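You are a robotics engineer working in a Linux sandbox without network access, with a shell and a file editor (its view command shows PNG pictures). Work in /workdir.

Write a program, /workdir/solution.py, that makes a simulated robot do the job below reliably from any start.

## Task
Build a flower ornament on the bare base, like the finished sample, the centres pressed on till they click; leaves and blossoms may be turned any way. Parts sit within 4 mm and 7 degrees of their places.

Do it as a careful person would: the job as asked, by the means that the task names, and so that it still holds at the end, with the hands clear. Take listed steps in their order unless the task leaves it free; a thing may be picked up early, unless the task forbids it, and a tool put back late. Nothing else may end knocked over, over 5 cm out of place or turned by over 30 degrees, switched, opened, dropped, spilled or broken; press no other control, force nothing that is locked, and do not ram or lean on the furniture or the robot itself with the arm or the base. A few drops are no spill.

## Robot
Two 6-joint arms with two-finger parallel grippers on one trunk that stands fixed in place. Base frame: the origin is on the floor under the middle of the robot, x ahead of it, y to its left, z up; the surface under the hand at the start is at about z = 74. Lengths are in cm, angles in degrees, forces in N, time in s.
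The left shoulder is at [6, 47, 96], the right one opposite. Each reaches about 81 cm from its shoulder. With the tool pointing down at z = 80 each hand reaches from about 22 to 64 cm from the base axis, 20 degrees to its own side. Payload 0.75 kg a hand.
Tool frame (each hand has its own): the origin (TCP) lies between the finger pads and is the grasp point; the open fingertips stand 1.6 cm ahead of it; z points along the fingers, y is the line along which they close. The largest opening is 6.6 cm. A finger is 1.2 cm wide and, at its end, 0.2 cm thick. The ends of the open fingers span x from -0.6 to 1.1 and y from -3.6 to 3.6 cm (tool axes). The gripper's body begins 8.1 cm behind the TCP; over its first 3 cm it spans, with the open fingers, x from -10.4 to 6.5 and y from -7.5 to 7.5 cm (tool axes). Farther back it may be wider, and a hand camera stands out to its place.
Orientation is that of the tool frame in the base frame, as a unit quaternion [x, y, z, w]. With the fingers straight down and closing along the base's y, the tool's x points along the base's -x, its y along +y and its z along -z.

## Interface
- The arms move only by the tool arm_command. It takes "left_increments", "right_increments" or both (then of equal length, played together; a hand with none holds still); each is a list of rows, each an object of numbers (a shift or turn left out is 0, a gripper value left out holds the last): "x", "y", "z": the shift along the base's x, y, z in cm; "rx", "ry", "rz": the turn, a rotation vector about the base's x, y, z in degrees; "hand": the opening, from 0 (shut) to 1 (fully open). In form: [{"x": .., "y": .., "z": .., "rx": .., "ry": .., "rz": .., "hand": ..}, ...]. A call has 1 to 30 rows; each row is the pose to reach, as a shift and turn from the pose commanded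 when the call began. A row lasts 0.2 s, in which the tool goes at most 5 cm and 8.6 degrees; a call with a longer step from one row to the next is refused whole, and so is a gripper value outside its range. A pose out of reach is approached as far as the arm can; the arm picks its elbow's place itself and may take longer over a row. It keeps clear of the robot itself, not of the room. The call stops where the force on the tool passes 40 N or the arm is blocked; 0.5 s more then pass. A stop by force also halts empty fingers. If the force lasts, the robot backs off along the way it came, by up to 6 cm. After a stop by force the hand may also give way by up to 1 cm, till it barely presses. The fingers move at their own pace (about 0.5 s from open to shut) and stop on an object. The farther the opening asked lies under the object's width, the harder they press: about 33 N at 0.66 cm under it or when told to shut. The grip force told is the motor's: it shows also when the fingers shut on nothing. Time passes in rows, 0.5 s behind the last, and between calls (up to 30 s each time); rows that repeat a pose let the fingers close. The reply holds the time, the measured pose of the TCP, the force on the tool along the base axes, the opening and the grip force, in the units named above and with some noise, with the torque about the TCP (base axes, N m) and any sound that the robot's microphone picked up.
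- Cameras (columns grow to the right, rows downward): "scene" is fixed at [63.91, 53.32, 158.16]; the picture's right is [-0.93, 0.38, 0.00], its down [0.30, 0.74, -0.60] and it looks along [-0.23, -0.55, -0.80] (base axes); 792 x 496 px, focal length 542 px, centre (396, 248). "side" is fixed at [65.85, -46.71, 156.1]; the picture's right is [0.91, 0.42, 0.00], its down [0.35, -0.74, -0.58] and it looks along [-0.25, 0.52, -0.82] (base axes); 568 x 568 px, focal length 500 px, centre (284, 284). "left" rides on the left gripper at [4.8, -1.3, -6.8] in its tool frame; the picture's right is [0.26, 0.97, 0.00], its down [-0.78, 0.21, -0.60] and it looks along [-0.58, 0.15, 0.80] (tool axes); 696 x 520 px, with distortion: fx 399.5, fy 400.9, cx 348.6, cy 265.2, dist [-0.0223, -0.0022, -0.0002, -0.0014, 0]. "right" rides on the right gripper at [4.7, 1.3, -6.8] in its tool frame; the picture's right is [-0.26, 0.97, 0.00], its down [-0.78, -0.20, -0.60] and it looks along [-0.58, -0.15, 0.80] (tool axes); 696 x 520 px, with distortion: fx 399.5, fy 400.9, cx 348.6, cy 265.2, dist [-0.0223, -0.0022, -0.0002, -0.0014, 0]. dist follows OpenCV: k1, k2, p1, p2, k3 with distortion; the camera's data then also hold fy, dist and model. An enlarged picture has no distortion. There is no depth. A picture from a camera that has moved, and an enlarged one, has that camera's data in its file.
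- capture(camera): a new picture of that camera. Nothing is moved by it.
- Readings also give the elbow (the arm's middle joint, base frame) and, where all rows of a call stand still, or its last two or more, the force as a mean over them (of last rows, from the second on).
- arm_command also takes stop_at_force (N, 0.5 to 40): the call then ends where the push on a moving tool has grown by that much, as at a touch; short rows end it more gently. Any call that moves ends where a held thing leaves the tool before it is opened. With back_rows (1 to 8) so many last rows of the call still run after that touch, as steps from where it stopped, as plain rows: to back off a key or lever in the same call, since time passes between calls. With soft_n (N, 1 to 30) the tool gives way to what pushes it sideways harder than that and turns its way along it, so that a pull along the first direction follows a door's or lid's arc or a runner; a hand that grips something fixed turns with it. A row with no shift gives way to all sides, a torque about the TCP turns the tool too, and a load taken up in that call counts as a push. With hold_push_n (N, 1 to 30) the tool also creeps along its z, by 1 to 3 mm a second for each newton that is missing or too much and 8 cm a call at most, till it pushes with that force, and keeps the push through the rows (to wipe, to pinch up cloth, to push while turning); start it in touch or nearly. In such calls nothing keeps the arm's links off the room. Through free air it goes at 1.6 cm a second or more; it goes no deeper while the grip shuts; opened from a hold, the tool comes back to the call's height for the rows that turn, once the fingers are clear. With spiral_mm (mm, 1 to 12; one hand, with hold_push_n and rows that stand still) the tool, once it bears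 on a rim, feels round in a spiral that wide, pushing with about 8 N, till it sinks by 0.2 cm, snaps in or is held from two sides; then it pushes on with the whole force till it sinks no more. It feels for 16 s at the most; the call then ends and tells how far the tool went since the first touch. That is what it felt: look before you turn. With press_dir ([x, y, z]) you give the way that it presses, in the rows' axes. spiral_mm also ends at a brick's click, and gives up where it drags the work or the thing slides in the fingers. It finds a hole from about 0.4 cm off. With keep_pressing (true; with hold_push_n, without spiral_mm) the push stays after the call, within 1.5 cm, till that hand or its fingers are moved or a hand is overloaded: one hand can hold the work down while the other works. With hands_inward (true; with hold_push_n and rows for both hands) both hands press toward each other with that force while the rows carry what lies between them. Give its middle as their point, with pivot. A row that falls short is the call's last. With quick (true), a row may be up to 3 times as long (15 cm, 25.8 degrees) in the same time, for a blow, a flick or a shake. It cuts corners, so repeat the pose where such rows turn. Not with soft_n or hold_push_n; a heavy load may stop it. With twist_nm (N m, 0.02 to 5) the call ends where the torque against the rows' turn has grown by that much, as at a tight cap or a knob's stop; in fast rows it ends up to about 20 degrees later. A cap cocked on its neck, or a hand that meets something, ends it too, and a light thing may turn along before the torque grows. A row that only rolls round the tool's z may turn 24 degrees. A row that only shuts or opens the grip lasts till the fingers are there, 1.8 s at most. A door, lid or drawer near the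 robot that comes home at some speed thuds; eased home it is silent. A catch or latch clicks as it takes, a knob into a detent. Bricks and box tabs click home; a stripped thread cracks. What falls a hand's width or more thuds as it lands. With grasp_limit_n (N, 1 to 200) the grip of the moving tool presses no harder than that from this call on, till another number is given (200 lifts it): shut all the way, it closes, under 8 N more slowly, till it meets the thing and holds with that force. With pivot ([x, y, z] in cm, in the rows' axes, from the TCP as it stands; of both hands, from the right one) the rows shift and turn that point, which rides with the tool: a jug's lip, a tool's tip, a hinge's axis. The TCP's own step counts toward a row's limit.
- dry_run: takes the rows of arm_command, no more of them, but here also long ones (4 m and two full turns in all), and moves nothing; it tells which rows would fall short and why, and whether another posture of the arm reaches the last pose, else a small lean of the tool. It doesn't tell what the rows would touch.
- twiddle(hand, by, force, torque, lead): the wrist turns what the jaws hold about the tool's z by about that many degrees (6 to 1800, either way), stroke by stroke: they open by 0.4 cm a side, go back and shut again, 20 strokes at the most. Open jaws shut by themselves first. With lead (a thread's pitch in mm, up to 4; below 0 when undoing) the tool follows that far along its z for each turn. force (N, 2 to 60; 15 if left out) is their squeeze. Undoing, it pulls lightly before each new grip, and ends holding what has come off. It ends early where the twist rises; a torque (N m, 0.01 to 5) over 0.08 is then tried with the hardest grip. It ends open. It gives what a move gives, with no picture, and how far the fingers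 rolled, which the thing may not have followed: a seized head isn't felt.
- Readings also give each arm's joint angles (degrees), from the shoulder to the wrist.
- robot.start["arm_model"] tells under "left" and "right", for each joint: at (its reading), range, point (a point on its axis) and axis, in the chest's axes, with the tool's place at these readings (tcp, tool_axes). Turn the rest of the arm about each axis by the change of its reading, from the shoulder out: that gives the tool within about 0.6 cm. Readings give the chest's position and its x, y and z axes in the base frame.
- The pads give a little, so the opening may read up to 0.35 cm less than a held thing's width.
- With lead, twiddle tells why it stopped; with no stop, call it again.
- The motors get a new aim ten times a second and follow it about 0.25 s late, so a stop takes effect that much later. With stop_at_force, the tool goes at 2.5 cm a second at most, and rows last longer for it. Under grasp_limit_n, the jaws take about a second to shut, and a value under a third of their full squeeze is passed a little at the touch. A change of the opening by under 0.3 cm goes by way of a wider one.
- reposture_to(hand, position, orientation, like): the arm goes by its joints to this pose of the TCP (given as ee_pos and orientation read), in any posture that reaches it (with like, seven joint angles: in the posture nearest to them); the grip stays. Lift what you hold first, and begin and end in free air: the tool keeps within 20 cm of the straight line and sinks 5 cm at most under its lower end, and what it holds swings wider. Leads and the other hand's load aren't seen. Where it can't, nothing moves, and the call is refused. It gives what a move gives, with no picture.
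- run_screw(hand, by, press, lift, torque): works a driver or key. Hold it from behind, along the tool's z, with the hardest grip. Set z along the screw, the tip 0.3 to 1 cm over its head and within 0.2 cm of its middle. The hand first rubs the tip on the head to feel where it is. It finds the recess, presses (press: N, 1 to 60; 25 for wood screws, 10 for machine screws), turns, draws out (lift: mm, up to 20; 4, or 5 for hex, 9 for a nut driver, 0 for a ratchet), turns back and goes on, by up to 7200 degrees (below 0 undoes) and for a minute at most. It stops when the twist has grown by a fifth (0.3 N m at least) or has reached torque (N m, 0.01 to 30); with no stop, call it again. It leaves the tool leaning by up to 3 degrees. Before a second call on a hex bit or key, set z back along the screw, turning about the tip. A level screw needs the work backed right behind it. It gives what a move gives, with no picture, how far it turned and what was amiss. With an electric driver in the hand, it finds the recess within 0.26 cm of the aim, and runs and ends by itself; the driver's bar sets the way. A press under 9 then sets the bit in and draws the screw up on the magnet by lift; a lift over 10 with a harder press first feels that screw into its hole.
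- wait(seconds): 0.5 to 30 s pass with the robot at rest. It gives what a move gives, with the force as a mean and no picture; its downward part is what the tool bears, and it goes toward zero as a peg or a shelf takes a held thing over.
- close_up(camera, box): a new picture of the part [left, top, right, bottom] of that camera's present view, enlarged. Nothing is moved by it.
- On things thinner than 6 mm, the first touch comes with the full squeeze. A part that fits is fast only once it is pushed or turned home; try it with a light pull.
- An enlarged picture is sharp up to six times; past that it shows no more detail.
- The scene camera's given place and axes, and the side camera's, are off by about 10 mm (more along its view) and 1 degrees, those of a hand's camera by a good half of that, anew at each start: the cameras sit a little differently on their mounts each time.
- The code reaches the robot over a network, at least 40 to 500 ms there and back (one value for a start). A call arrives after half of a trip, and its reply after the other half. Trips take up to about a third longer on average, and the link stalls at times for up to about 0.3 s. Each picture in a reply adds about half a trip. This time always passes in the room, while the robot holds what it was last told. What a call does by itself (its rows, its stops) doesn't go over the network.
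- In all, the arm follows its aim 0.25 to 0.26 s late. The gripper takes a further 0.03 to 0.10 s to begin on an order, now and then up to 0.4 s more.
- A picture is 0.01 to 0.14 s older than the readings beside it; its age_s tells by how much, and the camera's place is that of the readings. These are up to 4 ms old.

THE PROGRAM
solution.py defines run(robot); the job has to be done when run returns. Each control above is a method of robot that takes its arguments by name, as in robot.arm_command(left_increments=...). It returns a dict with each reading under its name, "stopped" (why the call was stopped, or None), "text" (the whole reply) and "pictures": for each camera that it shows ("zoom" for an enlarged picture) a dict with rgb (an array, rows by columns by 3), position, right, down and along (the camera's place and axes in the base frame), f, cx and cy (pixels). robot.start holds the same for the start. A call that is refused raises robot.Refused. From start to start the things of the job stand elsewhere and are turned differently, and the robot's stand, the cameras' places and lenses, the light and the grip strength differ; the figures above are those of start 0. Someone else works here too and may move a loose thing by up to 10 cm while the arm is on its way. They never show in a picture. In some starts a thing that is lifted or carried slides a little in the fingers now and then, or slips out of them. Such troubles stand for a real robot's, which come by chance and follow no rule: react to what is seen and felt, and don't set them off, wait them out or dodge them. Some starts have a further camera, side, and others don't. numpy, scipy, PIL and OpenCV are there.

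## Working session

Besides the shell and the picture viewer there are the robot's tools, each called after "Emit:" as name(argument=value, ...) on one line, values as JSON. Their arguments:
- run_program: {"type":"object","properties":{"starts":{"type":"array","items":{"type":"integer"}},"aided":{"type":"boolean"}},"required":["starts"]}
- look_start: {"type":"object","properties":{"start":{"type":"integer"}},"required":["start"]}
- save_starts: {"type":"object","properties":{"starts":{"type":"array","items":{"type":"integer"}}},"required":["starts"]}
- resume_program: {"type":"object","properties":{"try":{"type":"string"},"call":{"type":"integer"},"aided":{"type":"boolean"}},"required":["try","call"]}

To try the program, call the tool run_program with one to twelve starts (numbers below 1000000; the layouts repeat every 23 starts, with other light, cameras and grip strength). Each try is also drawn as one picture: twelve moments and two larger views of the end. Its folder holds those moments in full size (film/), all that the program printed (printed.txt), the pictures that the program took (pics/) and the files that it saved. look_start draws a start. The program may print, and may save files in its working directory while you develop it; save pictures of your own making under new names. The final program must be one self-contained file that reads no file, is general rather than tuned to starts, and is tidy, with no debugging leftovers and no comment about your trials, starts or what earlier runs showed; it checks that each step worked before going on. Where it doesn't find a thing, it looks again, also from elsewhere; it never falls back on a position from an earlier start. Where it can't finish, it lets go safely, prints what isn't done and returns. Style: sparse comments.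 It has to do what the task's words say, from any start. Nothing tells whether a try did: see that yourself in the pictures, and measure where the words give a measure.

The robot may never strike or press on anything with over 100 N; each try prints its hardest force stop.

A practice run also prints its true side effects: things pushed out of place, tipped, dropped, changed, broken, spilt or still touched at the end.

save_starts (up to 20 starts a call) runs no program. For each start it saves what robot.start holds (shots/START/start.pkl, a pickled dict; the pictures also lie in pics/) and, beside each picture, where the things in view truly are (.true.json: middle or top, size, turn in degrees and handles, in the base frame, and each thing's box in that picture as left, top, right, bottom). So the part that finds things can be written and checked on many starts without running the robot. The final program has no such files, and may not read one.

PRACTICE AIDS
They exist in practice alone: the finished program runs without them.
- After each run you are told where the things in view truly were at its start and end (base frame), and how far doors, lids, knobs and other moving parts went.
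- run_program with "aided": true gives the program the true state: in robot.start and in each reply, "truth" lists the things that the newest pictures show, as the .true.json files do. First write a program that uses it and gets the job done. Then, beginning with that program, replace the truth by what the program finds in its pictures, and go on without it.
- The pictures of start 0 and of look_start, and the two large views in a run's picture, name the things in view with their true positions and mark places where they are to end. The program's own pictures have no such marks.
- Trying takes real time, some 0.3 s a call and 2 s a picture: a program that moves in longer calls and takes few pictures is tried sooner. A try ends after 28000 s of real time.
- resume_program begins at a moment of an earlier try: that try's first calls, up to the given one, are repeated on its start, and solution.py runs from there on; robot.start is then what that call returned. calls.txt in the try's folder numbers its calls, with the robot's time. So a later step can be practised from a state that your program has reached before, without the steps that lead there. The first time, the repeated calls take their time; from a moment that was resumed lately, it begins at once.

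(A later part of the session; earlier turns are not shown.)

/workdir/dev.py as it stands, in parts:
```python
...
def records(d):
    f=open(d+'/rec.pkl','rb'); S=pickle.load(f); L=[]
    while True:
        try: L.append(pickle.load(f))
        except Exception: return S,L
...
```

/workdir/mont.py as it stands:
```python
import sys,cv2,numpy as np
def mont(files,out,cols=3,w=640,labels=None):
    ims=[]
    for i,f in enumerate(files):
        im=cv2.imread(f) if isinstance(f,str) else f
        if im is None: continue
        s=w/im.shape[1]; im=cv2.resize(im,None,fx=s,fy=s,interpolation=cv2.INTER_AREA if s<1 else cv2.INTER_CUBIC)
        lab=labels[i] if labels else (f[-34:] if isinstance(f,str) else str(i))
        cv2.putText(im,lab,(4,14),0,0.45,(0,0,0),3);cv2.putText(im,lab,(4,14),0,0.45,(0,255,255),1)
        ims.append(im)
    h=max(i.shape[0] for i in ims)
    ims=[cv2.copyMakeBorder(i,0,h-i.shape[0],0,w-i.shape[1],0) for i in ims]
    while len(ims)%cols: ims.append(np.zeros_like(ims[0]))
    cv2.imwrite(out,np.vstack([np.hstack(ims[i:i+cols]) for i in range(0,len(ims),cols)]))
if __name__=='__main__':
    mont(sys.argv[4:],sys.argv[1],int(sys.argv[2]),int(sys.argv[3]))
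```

```bash
cd /workdir && sed -n '/JOB/,$p' runs/016_start3/log.txt | cut -c1-230 | grep -v locate | sed 's/ hand .*//' ; sed -n '/JOB/,$p' runs/016_start12/log.txt | grep -v "locate\|at part" | sed 's/ hand .* lean/ lean/; s/  */ /g' | cut -c1-150 | head -150
```

```text
[58 65] JOB the red heart -2.36 right (138, -0.39, -0.0) 42 True [ 44.51 -25.52  73.95]
[64 89]   at part [ 0.2  -0.09  0.12]
[65 90]   width 3.59 3.67
[67 93]   hold 3.59 [-0.04  0.03  0.05 -0.58  0.41  0.69] 0.96 11.76
[69 98]   hold 3.59 [ 0.01  0.    0.    0.07 -0.15  0.52] 0.91 11.61
[70 98]   sight right [ 0.89 11.67  1.    3.11  0.98 15.92] [10.4   3.11  0.  ] True off [-0.21 -0.19  2.95]
[72 103]   sight left [ 0.99  5.87  0.99  3.2   0.98 25.36] [5.81 3.16 0.  ] True off [-0.36 -0.01  2.89]
[74 105]   sight right [ 0.96 11.56  1.    1.44  0.96 11.67] [11.08  1.44  0.  ] False off [0.03 0.09 1.54]
[75 105]   sight left [ 0.99  6.45  0.91  1.22  0.97 23.87] [6.36 1.11 0.  ] False off [-0.08  0.2   1.52]
[79 111]   dip [ 0.05 -0.02  0.14] [-0.19 -0.05  0.01] [-4.6 -5.4  2.6]
[85 119]   dip [-0.04  0.    0.41] [-0.21  0.04 -0.05] [-4.6 -5.6  4.4]
[87 120]   sight right [ 0.93 11.15  0.    0.    0.94  8.62] [10.4  0.   0. ] False off [ 0.24 -0.27  1.17]
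[88 120]   sight left [ 0.97  8.61  0.79  0.37  1.   25.85] [8.34 0.29 0.  ] False off [ 0.16 -0.2   1.14]
[93 128]   dip [-0.14 -0.03  0.4 ] [-0.22  0.05 -0.02] [-1.4 -3.1  5. ]
[97 134]   dip [0.05 0.01 0.26] [ 0.02 -0.05 -0.15] [-1.1 -1.4  1.7]
[99 135]   sight right [ 0.79 10.58  1.    1.22  0.96 11.36] [8.37 1.22 0.  ] False off [ 0.05 -0.09  1.51]
[100 135]   sight left [ 0.82  6.43  0.83  1.09  0.99 24.02] [5.29 0.9  0.  ] False off [-0.02 -0.03  1.48]
[102 139]   dip [0.04 0.02 0.41] [-0.26  0.16  0.07] [-3.4 -4.8  1.5]
[108 146]   dip [ 0.11 -0.09  0.08] [-0.13  0.15  0.07] [-3.3 -2.8  1.9]
[108 146] FAILED the part did not go on
[108 146] cpu 24.56
[49 70] JOB the red heart -0.08 right (-90, -0.64, -0.0) 26 True [ 53.07 -23.6 73.98]
[56 98] width 4.24 4.33
[58 100] hold 4.24 [-0.06 0.1 -0.06 0.19 0.22 0.24] 0.92 13.83
[60 107] hold 4.24 [-0. 0.03 -0.01 -0.56 -0.06 0.05] 0.92 13.96
[61 107] sight right [ 0.93 13.97 0.89 2.85 1. 18.23] [12.94 2.55 0. ] True off [-0.02 -0.42 3.02] lean [0. 0.]
[63 112] sight left [ 0.48 6.02 1. 3.16 0.98 23.44] [2.91 3.16 0. ] False off [-0.11 -0.41 2.93] lean [0. 0.]
[64 112] sight left [ 0.47 6.09 0.9 3.17 0.98 24.1 ] [2.83 2.87 0. ] False off [-0.01 -0.41 2.98] lean [0. 0.]
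[65 112] sight left [ 0.61 6.16 0.98 3.16 0.98 23.89] [3.74 3.1 0. ] True off [ 0.08 -0.4 2.99] lean [0. 0.]
[67 116] sight right [ 0.94 13.91 1. 0.7 0.99 15.37] [13.04 0.7 0. ] False off [-0.21 -0.1 1.47] lean [0. 0.]
[68 116] sight left [ 0.95 6.77 1. 0.63 0.99 19.48] [6.46 0.63 0. ] False off [-0.37 -0.18 1.35] lean [0. 0.]
[72 123] dip [ 0.05 -0.02 0.17] [-0. 0.01 -0.48] [-0.5 0. 1.1]
[73 125] lower [ 0.05 -0.08 0.02] [-3.6 -5.4 1.9]
[74 125] sight right [ 0.92 13.59 0. 0. 1. 10.4 ] [12.46 0. 0. ] False off [ 0.05 -0.03 0.1 ] lean [0. 0.]
[75 125] sight left [ 0.87 8.47 0. 0. 1. 15.57] [7.41 0. 0. ] False off [-0.04 -0.08 0.03] lean [0. 0.]
[77 130] JOB the orange heart -2.23 right (-42, 0.39, -0.0) 26 False [ 43.8 -18.11 73.98]
[84 145] width 3.52 3.67
[86 147] hold 3.52 [-0.04 -0.12 -0.05 -0.48 -0.27 2.92] 0.84 12.94
[89 156] hold 3.52 [ 0.02 -0.01 0. -0.25 -0.27 0.44] 0.97 12.97
[92 162] JOB the orange heart -0.04 left (-90, -0.64, -0.0) 19 True [35.32 6.23 74. ]
[100 181] width 4.23 4.33
[102 184] hold 4.23 [ 0.02 -0.05 -0.04 0.09 -0.1 -0.55] 0.98 13.63
[104 187] hold 4.23 [ 0.01 0. -0.03 0.49 -0.63 0.68] 0.68 13.72
[105 187] sight left [ 0.68 13.72 0.88 2.44 0.99 18.83] [9.37 2.13 0. ] True off [-0.01 -0.29 2.91] lean [0. 0.]
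[107 192] sight right [ 0.72 9.05 1. 3.08 0.86 27.38] [6.56 3.08 0.95] True off [ 0.04 -0.3 2.86] lean [0. 0.]
[109 195] sight left [ 0.68 13.66 0. 0. 0.98 10.86] [9.35 0. 0. ] False off [-0.19 0.21 1.42] lean [0. 0.]
[110 195] sight right [ 0.81 9.38 0.49 0.41 0.86 25.67] [7.61 0.2 1. ] False off [-0.02 0.15 1.35] lean [0. 0.]
[113 200] dip [0.03 0.02 0.14] [ 0.01 -0.05 -0.39] [-0.3 -0.1 1.4]
[114 202] lower [-0.05 -0.07 0.11] [-3.8 2.8 1.6]
[115 202] sight left [ 0.83 13.73 0. 0. 0.99 13.61] [11.42 0. 0. ] False off [-0.06 -0.03 0.15] lean [0. 0.]
[116 202] sight right [ 0.66 8.52 0. 0. 0.91 22.31] [5.6 0. 0.93] False off [ 0.11 -0.12 0.03] lean [0. 0.]
[118 207] JOB the stem of the 9.6 cm stem -0.27 left (96, 0.0, 0.0) 38 True [36.62 25.46 74.82]
[125 220] width 1.08 1.17
[127 223] hold 1.08 [-0.04 0.2 0. 1.53 -0.31 -0.6 ] 0.90 16.77
[129 227] hold 1.08 [-0. -0. -0.01 0.16 0.11 0.54] 0.75 16.67
[130 227] sight left [ 0.74 16.82 0.99 35.45] [6.62 0.78] False off [-0.14 -0.09 3.87] lean [0. 0.]
[131 227] sight scene [ 0.99 10.04 1. 46.24] [4.57 4.76] True off [-0.15 -0.02 3.78] lean [0. 0.]
[133 231] sight right [ 1. 4.93 0.9 38.34] [4.93 4.25] True off [-0.13 -0.06 3.87] lean [0. 0.]
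[135 233] sight scene [ 0.94 10.18 1. 42.89] [4.11 1.94] False off [ 0.15 -0.21 2.54] lean [0. 0.]
[136 233] sight right [ 0.98 6.68 0.89 36.12] [6.37 2.84] True off [ 0.11 -0.21 2.55] lean [0. 0.]
[141 241] dip [-0.05 -0.13 0.25] [-0.12 -0.09 -0.06] [-1.3 0.1 5.3]
[146 248] dip [-0.01 -0.06 0.34] [-0.09 -0.09 -0.09] [-0.8 -0.3 2.3]
[148 250] sight scene [ 0.97 10.24 1. 45.48] [4.42 3.65] True off [0.05 0.01 2.58] lean [0. 0.]
[149 250] sight right [ 1. 7.11 0.9 36.21] [6.63 2.88] True off [0.05 0.01 2.58] lean [0. 0.]
[150 253] dip [0.05 0.01 0.48] [-0.31 -0.18 0.01] [-2.1 4. 3.5]
[154 259] dip [ 0.01 -0.04 0.37] [-0.07 0.02 -0.28] [0.6 0.1 1.9]
[155 260] lower [-0.04 0.06 0.83] [-0.1 1.9 0.8]
[156 262] lower [-0.05 0.02 0.16] [0.1 1. 1.4]
[157 263] lower [-0.06 0. 0.13] [-0.72 0.76 1.46]
[158 263] sight scene [ 0.95 6.72 1. 42.77] [1.06 1.53] False off [-0.04 -0.03 0.12] lean [0. 0.]
[159 263] sight right [ 0.72 5.98 0.89 29.51] [1.97 0.3 ] False off [-0.07 -0.03 0.11] lean [0. 0.]
[161 268] JOB the leaf of the 9.6 cm stem -0.01 left (0, 0.0, -0.0) 26 True [28.9 -7.81 73.97]
[167 284] width 2.24 2.30
[169 286] hold 2.24 [ 0.01 0.03 -0.03 0.15 -0.68 0.25] 0.97 11.61
[171 290] hold 2.24 [ 0.02 0.01 -0.03 0.05 -0.32 0.11] 0.97 11.57
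[172 290] sight left [ 0.97 11.59 1. 7.69] [11.24 3.46] True off [-0.22 0.18 6.79] lean [-0.14 0.12]
[174 294] sight right [ 1. 9.21 0.98 12.52] [9.2 5.94] True off [-0.31 0.15 6.8 ] lean [-0.27 -0.3 ]
[178 300] sight left [ 0.93 10.64 0.86 6.9 ] [9.85 1.07] False off [0.23 0.04 3.36] lean [-0.29 -0.4 ]
[179 300] sight right [0.89 8.68 0.86 8.43] [7.76 1.12] False off [0.21 0.08 3.37] lean [-0.22 -0.27]
[183 306] dip [ 0.02 -0.06 0.19] [ 0.03 -0.05 -0.37] [-0.5 -0.8 0.9]
[184 308] lower [-0.03 -0.05 1.75] [ 0.1 -0.8 1.4]
[185 310] lower [0.02 0.01 0.93] [-2.5 2. 0.9]
[186 311] lower [ 0.06 -0.04 0.12] [-0.9 -0.9 1.8]
[187 313] lower [-0.02 -0.01 0.08] [-2.2 1.7 1.3]
[188 313] sight left [0.94 6.52 0.83 8.58] [6.1 6.06] True off [-0.03 0.05 0.12] lean [-0.28 -0.3 ]
[189 313] sight right [0.86 5.26 0.62 8.19] [4.51 4.88] True off [-0.04 0.04 0.07] lean [-0.17 -0.42]
[191 318] JOB the blossom of the 9.6 cm stem -0.30 right (144, 0.57, 0.0) 32 True [ 53.16 -16.16 74.03]
[199 333] width 5.50 5.57
[201 335] hold 5.50 [ 0.15 -0.04 -0.07 0.43 -0.12 -0.15] 0.90 15.96
[204 343] hold 5.50 [ 0.01 -0.01 -0.01 -0.29 -0.37 -0.48] 0.80 16.04
[205 343] sight right [ 0.79 16.15 0.81 6.11 1. 3.88] [12.74 4.83 0. ] True off [-0.47 0.13 4.13] lean [-1.17 -0.69]
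[207 348] sight left [0.99 7.11 0.85 6.38 0.95 8.51] [7.05 4.51 0. ] True off [-0.49 0.17 4.07] lean [-0.64 -0.27]
[209 350] sight right [ 0.76 16.02 0.58 2.18 0.99 6.92] [12.17 0.83 0. ] False off [0.29 0.12 1.89] lean [-0.65 -0.19]
[210 350] sight left [0.98 9.76 0.73 3.39 0.96 8.44] [9.59 1.81 0. ] False off [0.33 0.09 1.95] lean [-0.57 -0.01]
[215 359] dip [ 0.11 -0. 0.28] [-0.02 0.16 -0.3 ] [ 0.2 -2. 0.9]
[216 361] lower [-0.21 0.16 0.91] [-0.2 0.1 0.9]
[217 363] lower [-0.2 0.26 0.38] [-0.3 -0.4 0.6]
[218 364] lower [-0.12 0.18 0.19] [0.1 1.5 0.5]
[219 365] lower [-0.1 0.17 0.16] [0.7 1.23 0.69]
[220 365] sight right [ 0.75 14.64 0.29 3.55 0.87 7.49] [10.92 0.23 0. ] False off [-0.15 0.1 0.19] lean [-0.81 -0.11]
[221 365] sight left [ 0.99 13.39 0.65 1.87 0.76 6.41] [13.33 0.92 0. ] False off [-0.15 0.05 0.3 ] lean [-0.48 0.2 ]
[223 370] JOB the centre of the 9.6 cm stem -0.01 left (192, 0.0, 0.0) 26 True [28.13 7.91 73.98]
[232 391] width 1.82 1.88
[234 393] hold 1.82 [ 0.05 -0.04 0.06 -0.77 0.86 -0.71] 1.00 4.51
[236 398] hold 1.82 [ 0.02 0. 0.01 -0.2 -0.06 -0.19] 1.00 4.50
[237 398] sight left [ 1. 4.49 1. 1.81 0. 0. 1. 14.24] [ 4.49 1.81 0. 14.24] True off [0.62 0.26 2.82] lean [-0.52 0.38]
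[239 404] sight right [ 0.85 3.82 0.95 3.48 0.88 5.91 0.95 17.55] [ 3.24 1.7 0. 16.66] True off [0.39 0.24 2.96] lean [-0.56 -0.47]
[241 406] sight left [ 0.98 4.72 0. 0. 1. 2.18 1. 13.76] [ 4.62 0. 0. 13.76] True off [-0.05 -0.05 1.17] lean [-0.48 -0.28]
[242 406] sight right [ 0.96 3.44 0.91 2.25 0.87 5.88 0.96 13.98] [ 3.3 0.48 0. 13.45] True off [-0.1 -0.05 1.21] lean [-0.51 -0.29]
[246 413] dip [0.02 0.04 0.31] [ 0.02 -0. -0.41] [ 0. -0.6 0.9]
[247 415] lower [0.1 0.12 0.12] [-1.1 1.8 2.2]
[249 418] press 10 [ 0.2 0.07 -0.03] [ 0.24 0.09 -0.01] []
[251 422] press 20 [ 0.18 0.01 -0.17] [ 0.29 0. -0.17] []
[253 425] press 30 [ 0.2 -0.03 -0.2 ] [ 0.23 -0.01 -0.15] []
[254 425] sight left [ 0.12 2.36 0. 0. 1. 3.57 0.87 11.48] [0.27 0. 0. 9.99] False off [ 0.16 0.02 -0.18] lean [-0.55 -0.42]
[255 425] sight right [ 0.27 2.05 0.22 1.69 0.88 5.8 0.32 12.43] [0.55 0. 0. 3.95] False off [ 0.24 0.06 -0.14] lean [-0.4 -0.48]
[257 430] JOB the stem of the 11.6 cm stem -0.00 left (108, 0.0, 0.0) 38 True [31.28 24.57 74.85]
[265 449] width 1.04 1.17
[267 452] hold 1.04 [ 0.05 0.05 -0.04 -0.4 -0.86 -3.12] 0.91 15.99
[270 461] hold 1.04 [ 0.03 -0.04 -0.01 -0.24 -0.03 0.73] 0.72 15.97
[271 461] sight left [ 0.73 15.96 0.99 12.34] [2.97 0. ] False off [0.03 0.04 3.5 ] lean [0. 0.]
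[272 461] sight scene [ 0.97 11.86 1. 27.27] [5.11 5.23] True off [-0.05 -0.08 3.66] lean [0. 0.]
[274 466] sight right [ 0.88 17.81 0.93 43.13] [6.2 1.82] False off [-0.1 0.05 3.43] lean [0. 0.]
[275 466] sight right [ 0.86 17.8 0.94 43. ] [6.19 1.81] False off [-0.1 0.07 3.42] lean [0. 0.]
[276 466] sight right [ 0.86 17.94 0.93 43.01] [6.18 1.78] False off [-0.09 0.08 3.4 ] lean [0. 0.]
[276 466] FAILED the part could not be seen well against its seat
[276 466] cpu 56.11
```

```bash
cd /workdir && d=runs/016_start12/dbg; python3 mont.py v/m.png 4 500 $d/0237* $d/0239* $d/0241* $d/0242* $d/0254* $d/0255* $d/0220* $d/0221*; python3 - <<'E'
from dev import *
S,L=records('runs/016_start12')
for i in range(245,254):
    r=L[i][2]; print(i+1,L[i][0],r.get('left_ee_pos'),r.get('left_contact_force'),r.get('left_mean force'),r.get('left_opening'),r.get('stopped'),[k for k in r if 'sound' in k])
print(L[251][2]['text'])
for i in (236,253,270):
    print([(t['name'],t['centre']) for t in L[i][2]['truth'] if abs(t['centre'][0]-42.8)<2 and abs(t['centre'][1]-7.5)<2])
print(set(l for x in L for l in x[2]['text'].splitlines() if not l.startswith(('left','right','time','chest'))))
E
```

```text
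246 arm_command [42.77, 7.34, 85.98] [0.0, -0.6, 0.9] None 1.82 None []
247 arm_command [42.89, 7.3, 85.66] [-1.1, 1.8, 2.2] None 1.82 None []
248 arm_command [42.88, 7.18, 85.51] [-3.6, 2.3, 12.2] [-2.16, 2.29, 12.54] 1.82 None []
249 arm_command [42.91, 7.15, 85.53] [-0.5, 0.5, 2.6] None 1.82 None []
250 arm_command [42.82, 7.18, 85.37] [-2.0, 1.7, 20.0] [-1.55, 0.84, 19.32] 1.82 None []
251 arm_command [42.85, 7.07, 85.37] [2.1, -0.4, 4.4] None 1.82 None []
252 arm_command [42.79, 7.14, 85.34] [-1.1, 0.5, 28.5] [-1.22, 0.73, 27.98] 1.82 None []
253 arm_command [42.82, 7.12, 85.39] [-0.7, 1.3, 1.7] None 1.82 None []
254 close_up None None None None None []
time: 423.8
left_ee_pos: [42.79, 7.14, 85.34]
left_orientation: [0.648, 0.73, -0.14, 0.164]
left_contact_force: [-1.1, 0.5, 28.5]
left_mean force: [-1.22, 0.73, 27.98]
left_torque: [-0.08, 0.05, 0.05]
left_opening: 1.82
left_grip_force: 32.5
left_joint angles: [41.5, 33.0, 0.0, 85.9, 23.1, 44.1, -56.1]
left_elbow: [21.82, 32.92, 118.06]
right_ee_pos: [37.92, -1.84, 95.53]
right_orientation: [-0.447, 0.862, 0.104, 0.216]
right_contact_force: [-0.9, -0.5, -1.0]
right_mean force: [-0.68, -1.07, 0.05]
right_torque: [0.01, 0.02, 0.01]
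right_opening: 6.61
right_grip_force: 0.1
right_joint angles: [55.1, 22.8, 0.0, 82.9, -1.2, 46.6, 0.8]
right_elbow: [15.61, -32.89, 121.16]
left joints allow a turn about the tool's z of: [120.0, -230.0]
chest position: [-0.03, -0.01, 96.01]
chest axes: [[1.0, 0.0, 0.0004], [0.0, 1.0, 0.0001], [-0.0004, -0.0001, 1.0]]
[('clay leaf pair', [42.9, 7.4, 80.2]), ('shortest stem', [42.8, 7.4, 79.8]), ('white clay blossom', [42.8, 7.3, 83.2])]
[('clay leaf pair', [42.9, 7.3, 80.2]), ('shortest stem', [42.9, 7.3, 79.8]), ('white clay blossom', [43.0, 7.1, 83.2])]
[('clay leaf pair', [42.8, 7.5, 80.2]), ('shortest stem', [42.8, 7.5, 79.8]), ('white clay blossom', [42.8, 7.3, 83.2])]
{'2.26 times; it has an f, cx and cy of its own', '3.12 times; it has an f, cx and cy of its own', '2.62 times; it has an f, cx and cy of its own', '2.05 times; it has an f, cx and cy of its own', '2.71 times; it has an f, cx and cy of its own', '3.02 times; it has an f, cx and cy of its own', '2.97 times; it has an f, cx and cy of its own', '3.00 times; it has an f, cx and cy of its own', '2.56 times; it has an f, cx and cy of its own', '2.18 times; it has an f, cx and cy of its own', '2.33 times; it has an f, cx and cy of its own', '5.98 times; it has an f, cx and cy of its own', '2.74 times; it has an f, cx and cy of its own', '2.38 times; it has an f, cx and cy of its own', '1.90 times; it has an f, cx and cy of its own', '2.25 times; it has an f, cx and cy of its own', '1.89 times; it has an f, cx and cy of its own', '2.36 times; it has an f, cx and cy of its own', '2.35 times; it has an f, cx and cy of its own', '2.50 times; it has an f, cx and cy of its own', '1.00 times; it has an f, cx and cy of its own', '0.96 times; it has an f, cx and cy of its own', '1.88 times; it has an f, cx and cy of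 its own', '2.06 times; it has an f, cx and cy of its own', '2.63 times; it has an f, cx and cy of its own', '2.93 times; it has an f, cx and cy of its own', '2.51 times; it has an f, cx and cy of its own', '1.96 times; it has an f, cx and cy of its own', '2.43 times; it has an f, cx and cy of its own', '2.96 times; it has an f, cx and cy of its own', '6.00 times; it has an f, cx and cy of its own', 'heard: snap'}
```

View /workdir/v/m.png

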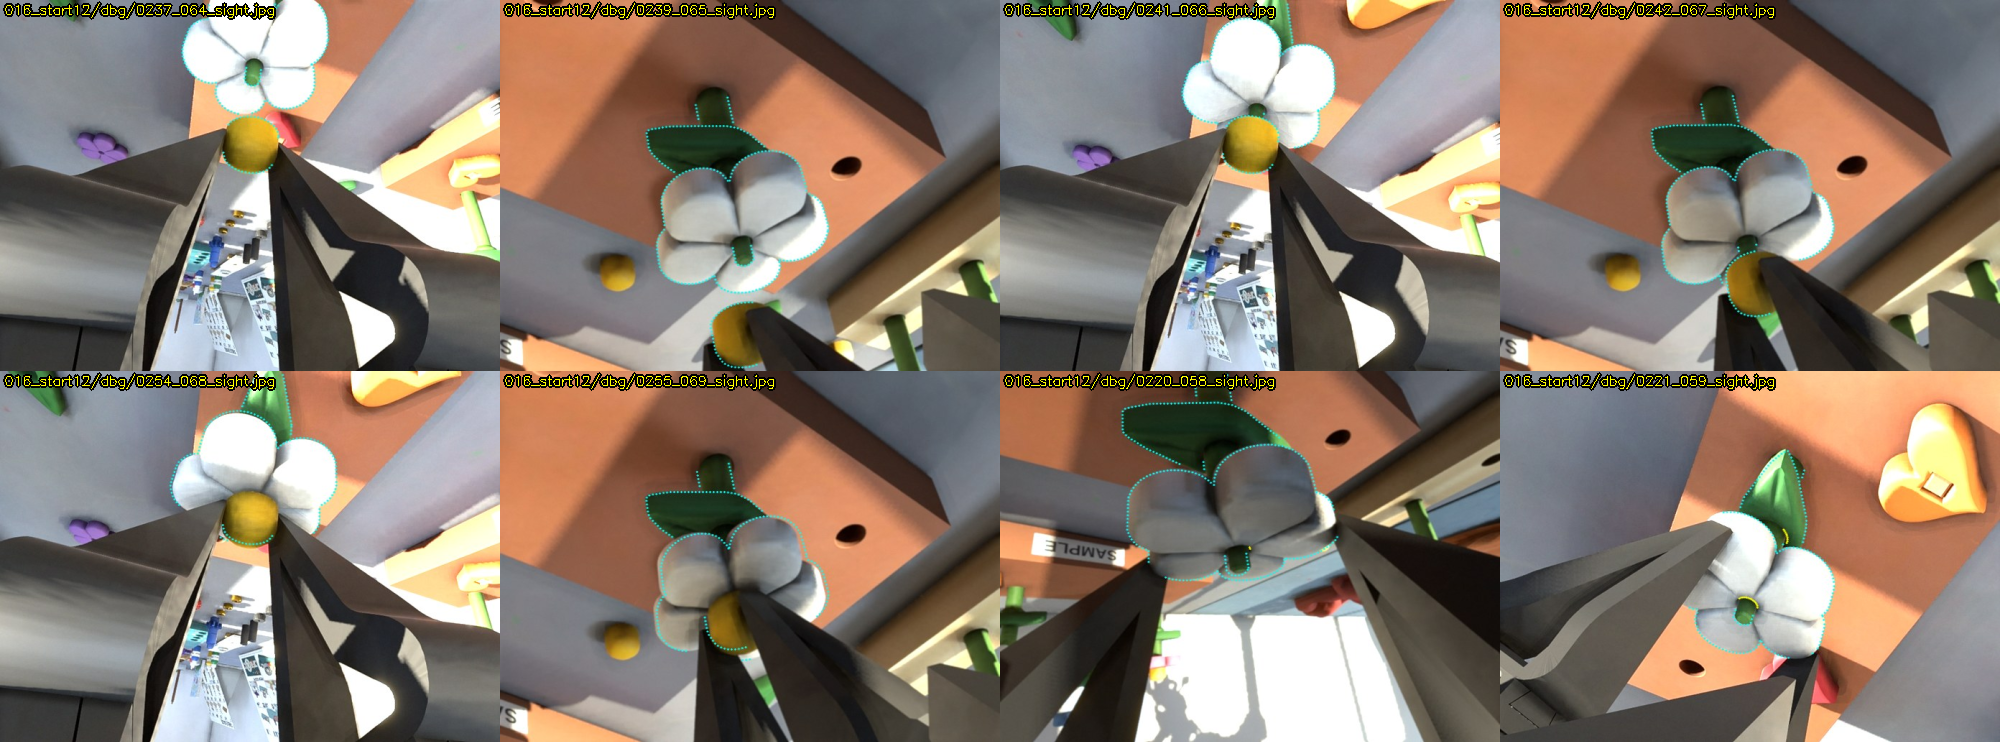

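```bash
cd /workdir && ls && wc -l src/*.py && cat src/00_head.py src/10_shapes.py
```

```text
build.py
cal007.pkl
dbg
dev.py
devtail.py
ed.py
mont.py
old
pics
runs
shots
solution.py
src
start0
t1.py
t10.py
t2.py
t3.py
t4.py
t5.py
t6.py
t7.py
t8.py
t9.py
v
x1.py
x2.py
x3.py
x4.py
  102 src/00_head.py
  141 src/10_shapes.py
  356 src/20_vision.py
  223 src/30_arm.py
   80 src/40_calibration.py
  122 src/45_space.py
  115 src/50_finding.py
  325 src/55_bench.py
  199 src/60_planning.py
  282 src/70_handling.py
 1945 total
"""Builds the clay flower ornament: hearts on the pegs, then stem, leaf, blossom and centre for each flower.

Every part is located by fitting its outline to the pictures. One hand carries it, and both
hand cameras line it up with its place before it is lowered.
"""
import copy
import functools
import itertools
import math

import cv2
import numpy as np
from scipy.spatial import ConvexHull
from scipy.spatial.transform import Rotation

cv2.setNumThreads(1)

HANDS = ("left", "right")
UP = np.array([0.0, 0.0, 1.0])
TABLE = 74.0


class Failed(Exception):
    """A step did not work out; the caller may look again and retry."""


# ---------------------------------------------------------------- geometry

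def unit(v):
    return np.asarray(v, float) / (np.linalg.norm(v) + 1e-12)


def turn(rotvec):
    angle = math.hypot(*rotvec) + 1e-30
    x, y, z = (float(v) / angle for v in rotvec)
    c, s = math.cos(angle), math.sin(angle)
    k = 1 - c
    return np.array([[c + x * x * k, x * y * k - z * s, x * z * k + y * s],
                     [x * y * k + z * s, c + y * y * k, y * z * k - x * s],
                     [x * z * k - y * s, y * z * k + x * s, c + z * z * k]])


def rotvec(R):
    cosine, axis = (R[0, 0] + R[1, 1] + R[2, 2] - 1) / 2, np.array([R[2, 1] - R[1, 2], R[0, 2] - R[2, 0], R[1, 0] - R[0, 1]]) / 2
    if cosine < -0.9:
        return Rotation.from_matrix(R).as_rotvec()
    sine = math.hypot(*axis) + 1e-30
    return axis * (math.atan2(sine, cosine) / sine)


def yawed(degrees):
    return turn([0, 0, np.radians(degrees)])


def pose(p=(0, 0, 0), R=np.eye(3)):
    T = np.zeros((4, 4))
    T[:3, :3], T[:3, 3], T[3, 3] = R, p, 1
    return T


def inverse(T):
    return pose(-T[:3, :3].T @ T[:3, 3], T[:3, :3].T)


def apply(T, points):
    return np.asarray(points, float) @ T[:3, :3].T + T[:3, 3]


def shifted(T, d):
    return pose(T[:3, 3] + d, T[:3, :3])


def heading(v):
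    return np.degrees(np.arctan2(v[1], v[0]))


def toward(degrees):
    return np.array([np.cos(np.radians(degrees)), np.sin(np.radians(degrees)), 0.0])


def wrap(degrees, period=360.0):
    return (degrees + period / 2) % period - period / 2


def angle_between(a, b):
    return np.degrees(np.arccos(np.clip(unit(a) @ unit(b), -1, 1)))


def swing(a, b):
    """The shortest rotation that takes direction a to direction b."""
    return turn(unit(np.cross(a, b)) * np.radians(angle_between(a, b)))


def flat(v):
    return float(np.hypot(v[0], v[1]))


def tool_axes(azimuth, tilt):
    """Fingers closing level, leaning by tilt from straight down toward the azimuth."""
    z = toward(azimuth) * np.sin(np.radians(tilt)) - UP * np.cos(np.radians(tilt))
    y = toward(azimuth + 90)
    return np.column_stack([np.cross(y, z), y, z])


# ---------------------------------------------------------------- the kit, in cm

class Shape:
    """Convex pieces and hole rims. rough: how far the thing strays from them; grain: step of a search;
    balls and block: stand-ins for keeping clear of it; halo: how much more than itself it is taken to hide."""

    def __init__(self, pieces, holes=(), balls=(), block=None, rough=0.02, grain=0.12, halo=0.1, exact_from=-np.inf):
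        self.pieces, self.holes, self.block = [np.asarray(p, float) for p in pieces], list(holes), block
        self.balls = np.array(balls, float).reshape(-1, 4) if block is None else top_edge(*block)
        self.rough, self.grain, self.halo, self.exact_from = rough, grain, halo, exact_from
        self.cloud = np.vstack([p[::1 + len(p) // 40] for p in self.pieces])
        self.middle = (self.cloud.min(0) + self.cloud.max(0)) / 2
        self.radius = np.linalg.norm(self.cloud - self.middle, axis=1).max()
        self.faces = [np.unique(ConvexHull(p).equations.round(4), axis=0) for p in self.pieces]


def ring(radius, z, x=0.0, y=0.0, n=32):
    a = np.arange(n) * 2 * np.pi / n
    return np.column_stack([x + radius * np.cos(a), y + radius * np.sin(a), np.full(n, z)])


def lathe(*profile):
    return np.vstack([ring(r, z) for r, z in profile])


def square(side, z):
    return np.array([(x * side / 2, y * side / 2, z) for x in (-1, 1) for y in (-1, 1)])


def arc(x, y, a, b, first, last, n):
    t = np.radians(np.linspace(first, last, n))
    return np.column_stack([x + a * np.cos(t), y + b * np.sin(t)])


def slab(length, width, height):
    a = np.linspace(-0.5, 0.5, 15)
    rim = [(u * length, v * width) for u in a for v in (-0.5, 0.5)] + [(v * length, u * width) for u in a for v in (-0.5, 0.5)]
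    return np.array([(x, y, z) for x, y in rim for z in (0, height)])


def top_edge(length, width, height):
    ends = square(1, height) * [length, width, 1]
    sides = [np.linspace(ends[i], ends[j], int(flat(ends[i] - ends[j]) / 1.2) + 2) for i, j in ((0, 1), (1, 3), (3, 2), (2, 0))]
    return np.pad(np.vstack(sides), ((0, 0), (0, 1)))


def pillow(border, *levels):
    """A flat convex piece: its border, counter-clockwise, is drawn in by some way at each height."""
    border = np.asarray(border, float)
    along = np.roll(border, -1, 0) - np.roll(border, 1, 0)
    outward = np.column_stack([along[:, 1], -along[:, 0]]) / np.linalg.norm(along, axis=1)[:, None]
    return np.vstack([np.column_stack([border - inset * outward, np.full(len(border), z)]) for inset, z in levels])


def blossom_shape():
    petal = pillow(np.vstack([arc(1.849, 0, 1.02, 1.128, -108, 108, 17), [(0.8, 0.75), (0, 0), (0.8, -0.75)]]),
                   (0.06, 0), (0, 0.15), (0, 0.84), (0.06, 0.96), (0.25, 1.06))
    rim = np.vstack([ring(2.3, 0.55, n=15), ring(1.2, 0.55, n=6)])
    return Shape([petal @ yawed(72 * k).T for k in range(5)], [ring(0.329, 1.0, n=20)],
                 [(*p, 0.58) for p in rim], rough=0.025)


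def leaf_shape():
    quarter = [(2.843, 0.02), (2.7, 0.166), (2.2, 0.448), (1.5, 0.7), (0.9, 0.914), (0.45, 1.085), (0, 1.152)]
    half = quarter + [(-x, y) for x, y in quarter[-2::-1]]
    return Shape([pillow(half + [(-x, -y) for x, y in half], (0.06, 0), (0, 0.11), (0, 0.8), (0.155, 0.88))],
                 [ring(0.641, 0.942, n=24)], [(x, y, 0.5, 0.55) for x, y in ((0, 0.6), (0, -0.6), (1.2, 0), (-1.2, 0), (2.3, 0), (-2.3, 0))])


def heart_shape():
    lobe = pillow(np.vstack([arc(1.103, 0.638, 1.061, 1.021, -35, 170, 19), [(-0.3, 0), (0, -1.688), (1.331, -0.609)]]),
                  (0.05, 0), (0, 0.11), (0, 0.99), (0.05, 1.1), (0.25, 1.15))
    tip = pillow([(0.03, -1.88), (0.45, -1.28), (-0.45, -1.28), (-0.03, -1.88)], (0.05, 0.02), (0, 0.11), (0, 0.99), (0.1, 1.09))
    return Shape([lobe, lobe * [-1, 1, 1], tip], [square(0.866, 1.145)],
                 [(s * x, y, 0.6, 0.6) for x, y in ((1.55, 0.6), (0.9, 1.05), (0.9, -0.3), (0.1, -1.25)) for s in (1, -1)])


def stem_shape(length):
    collar, shoulder = length - COLLAR, length - SHOULDER
    return Shape([lathe((0.5, 0), (0.584, 0.09), (0.584, collar - 0.3)),
                  lathe((0.584, collar - 0.59), (0.883, collar - 0.3), (0.883, collar)),
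                  lathe((0.584, collar), (0.584, shoulder - 0.085), (0.5, shoulder)),
                  lathe((0.286, shoulder), (0.286, length - 0.095), (0.19, length))],
                 balls=[(0, 0, z, 0.6) for z in np.linspace(0.6, length - 0.6, int(length))] + [(0, 0, collar - 0.2, 0.9)],
                 rough=0.012, grain=0.08)


@functools.lru_cache(64)
def gripper(opening):
    """Both fingers in the tool frame; only their last 3.5 cm are exact."""
    tip = np.array([(0.92, 0.01, 1.66), (-0.08, 0.01, 1.66), (0.92, 0.15, 1.66), (-0.08, 0.15, 1.66),
                    (1.82, 0.45, -3), (-1.79, 0.47, -3), (1.82, 2.22, -3), (-1.79, 1.6, -3)])
    root = np.array([(x, y, z) for x, z in ((1.7, -2.3), (2.9, -3.8), (3.1, -5.5), (-1.6, -2.5), (-2.7, -5.5))
                     for y in (0.45 - 0.09 * (z + 3), 2.2 - 0.3 * (z + 3))])
    return Shape([piece * [1, side, 1] + [0, side * opening / 2, 0] for piece in (tip, root) for side in (1, -1)],
                 rough=0.012, grain=0.06, exact_from=-1.8)


def hand_boxes(opening, side):
    """The hand as boxes in the tool frame, fingertips first: low corner, high corner, and how much each is padded."""
    y, eye, boxes = opening / 2, -1.35 * side, []
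    for x0, x1, y0, y1, z0, z1, pad in ((-0.3, 1.0, 0, 0.45, 0.9, 1.6, 0), (-0.65, 1.15, 0.05, 0.8, 0, 0.9, 0), (-1.05, 1.35, 0.15, 1.2, -1, 0, 0.05),
                                        (-1.5, 1.6, 0.25, 1.6, -2.2, -1, 0.1), (-1.9, 1.9, 0.35, 2.0, -3.4, -2.2, 0.1),
                                        (-2.4, 2.25, 0.45, 2.3, -4.5, -3.4, 0.1), (-2.6, 2.6, 0.45, 2.4, -7.3, -4.5, 0.1)):
        boxes += [(x0, y + y0, z0, x1, y + y1, z1, pad), (x0, -y - y1, z0, x1, -y - y0, z1, pad)]
    boxes += [(-2.2, -7.5, -10, 2, 7.5, -7.4, 0.4), (-10.4, -2.4, -13, -3, 2.4, -9.3, 0.6), (-2.8, -3, -23, 2.8, 3, -11, 0.7),
              (-3, -4.5, -12.5, 3.3, 4.5, -9, 0.4), (2, eye - 0.5, -8.4, 4.5, eye + 0.5, -7.7, 0.3), (5.4, eye - 0.4, -7.6, 5.4, eye + 0.4, -7.6, 1.35)]
    boxes = np.array(boxes, float)
    return boxes[:, :3], boxes[:, 3:6], boxes[:, 6]


def corners(low, high):
    return np.where((np.arange(8)[:, None] >> np.arange(3)) % 2, high[..., None, :], low[..., None, :])


# hue from, hue to, saturation where it begins to count and where it counts fully
COLOURS = {"clay": (8, 27, 0.28, 0.42), "green": (72, 140, 0.16, 0.28), "pink": (322, 356, 0.12, 0.24),
           "blue": (195, 222, 0.18, 0.32), "purple": (262, 305, 0.12, 0.24), "red": (345, 368, 0.35, 0.52),
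           "orange": (20, 38, 0.50, 0.64), "yellow": (36, 60, 0.40, 0.58), "wood": (28, 52, 0.18, 0.32)}

BASE_TOP, FOOT, PEG_TOP = 3.0, 0.9, 4.2
COLLAR, SHOULDER, BLOSSOM_HEIGHT = 4.86, 1.89, 1.04
# as on the sample: the hole in the base, the stem's length and the blossom's colour; the peg and its heart
FLOWERS = [((3.5, 2.3), 9.6, "white"), ((-10.5, 2.3), 11.6, "pink"), ((10.5, 2.7), 13.6, "purple"), ((-3.5, 2.7), 15.6, "blue")]
HEARTS = [((-7.0, -2.27), "red"), ((7.0, -2.27), "orange")]

BASE = Shape([slab(28, 10.6, BASE_TOP)], [ring(0.64, BASE_TOP, *hole) for hole, _, _ in FLOWERS],
             block=(28, 10.6, BASE_TOP), rough=0.015, grain=0.3, halo=-0.02)
PEG = Shape([np.vstack([square(0.8, 0), square(0.8, 1.11), square(0.62, PEG_TOP - BASE_TOP)])], balls=[(0, 0, 0.7, 0.6)],
            rough=0.012, grain=0.08, exact_from=0.1)
SOCKET = Shape([slab(5.4, 5.4, BASE_TOP)], block=(6.4, 6.0, BASE_TOP), halo=0.15)
STAND = Shape([slab(36, 120, 6)], block=(36, 120, 6.1))
PALM = Shape(corners(*hand_boxes(0, 0)[:2])[14:17], halo=0.3)
LINK = Shape([square(7, -3).tolist() + square(7, 33).tolist()])
STEMS = {length: stem_shape(length) for _, length, _ in FLOWERS}
SHAPES = {"blossom": blossom_shape(), "leaf": leaf_shape(), "heart": heart_shape(),
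          "centre": Shape([lathe((0.861, 0), (0.941, 0.074), (0.938, 0.851), (0.836, 1.148), (0.45, 1.34), (0.1, 1.4))],
                          balls=[(0, 0, 0.6, 0.95)], grain=0.08)}
PERIOD = {"blossom": 72, "leaf": 180, "heart": 360, "centre": 0, "stem": 0}
```

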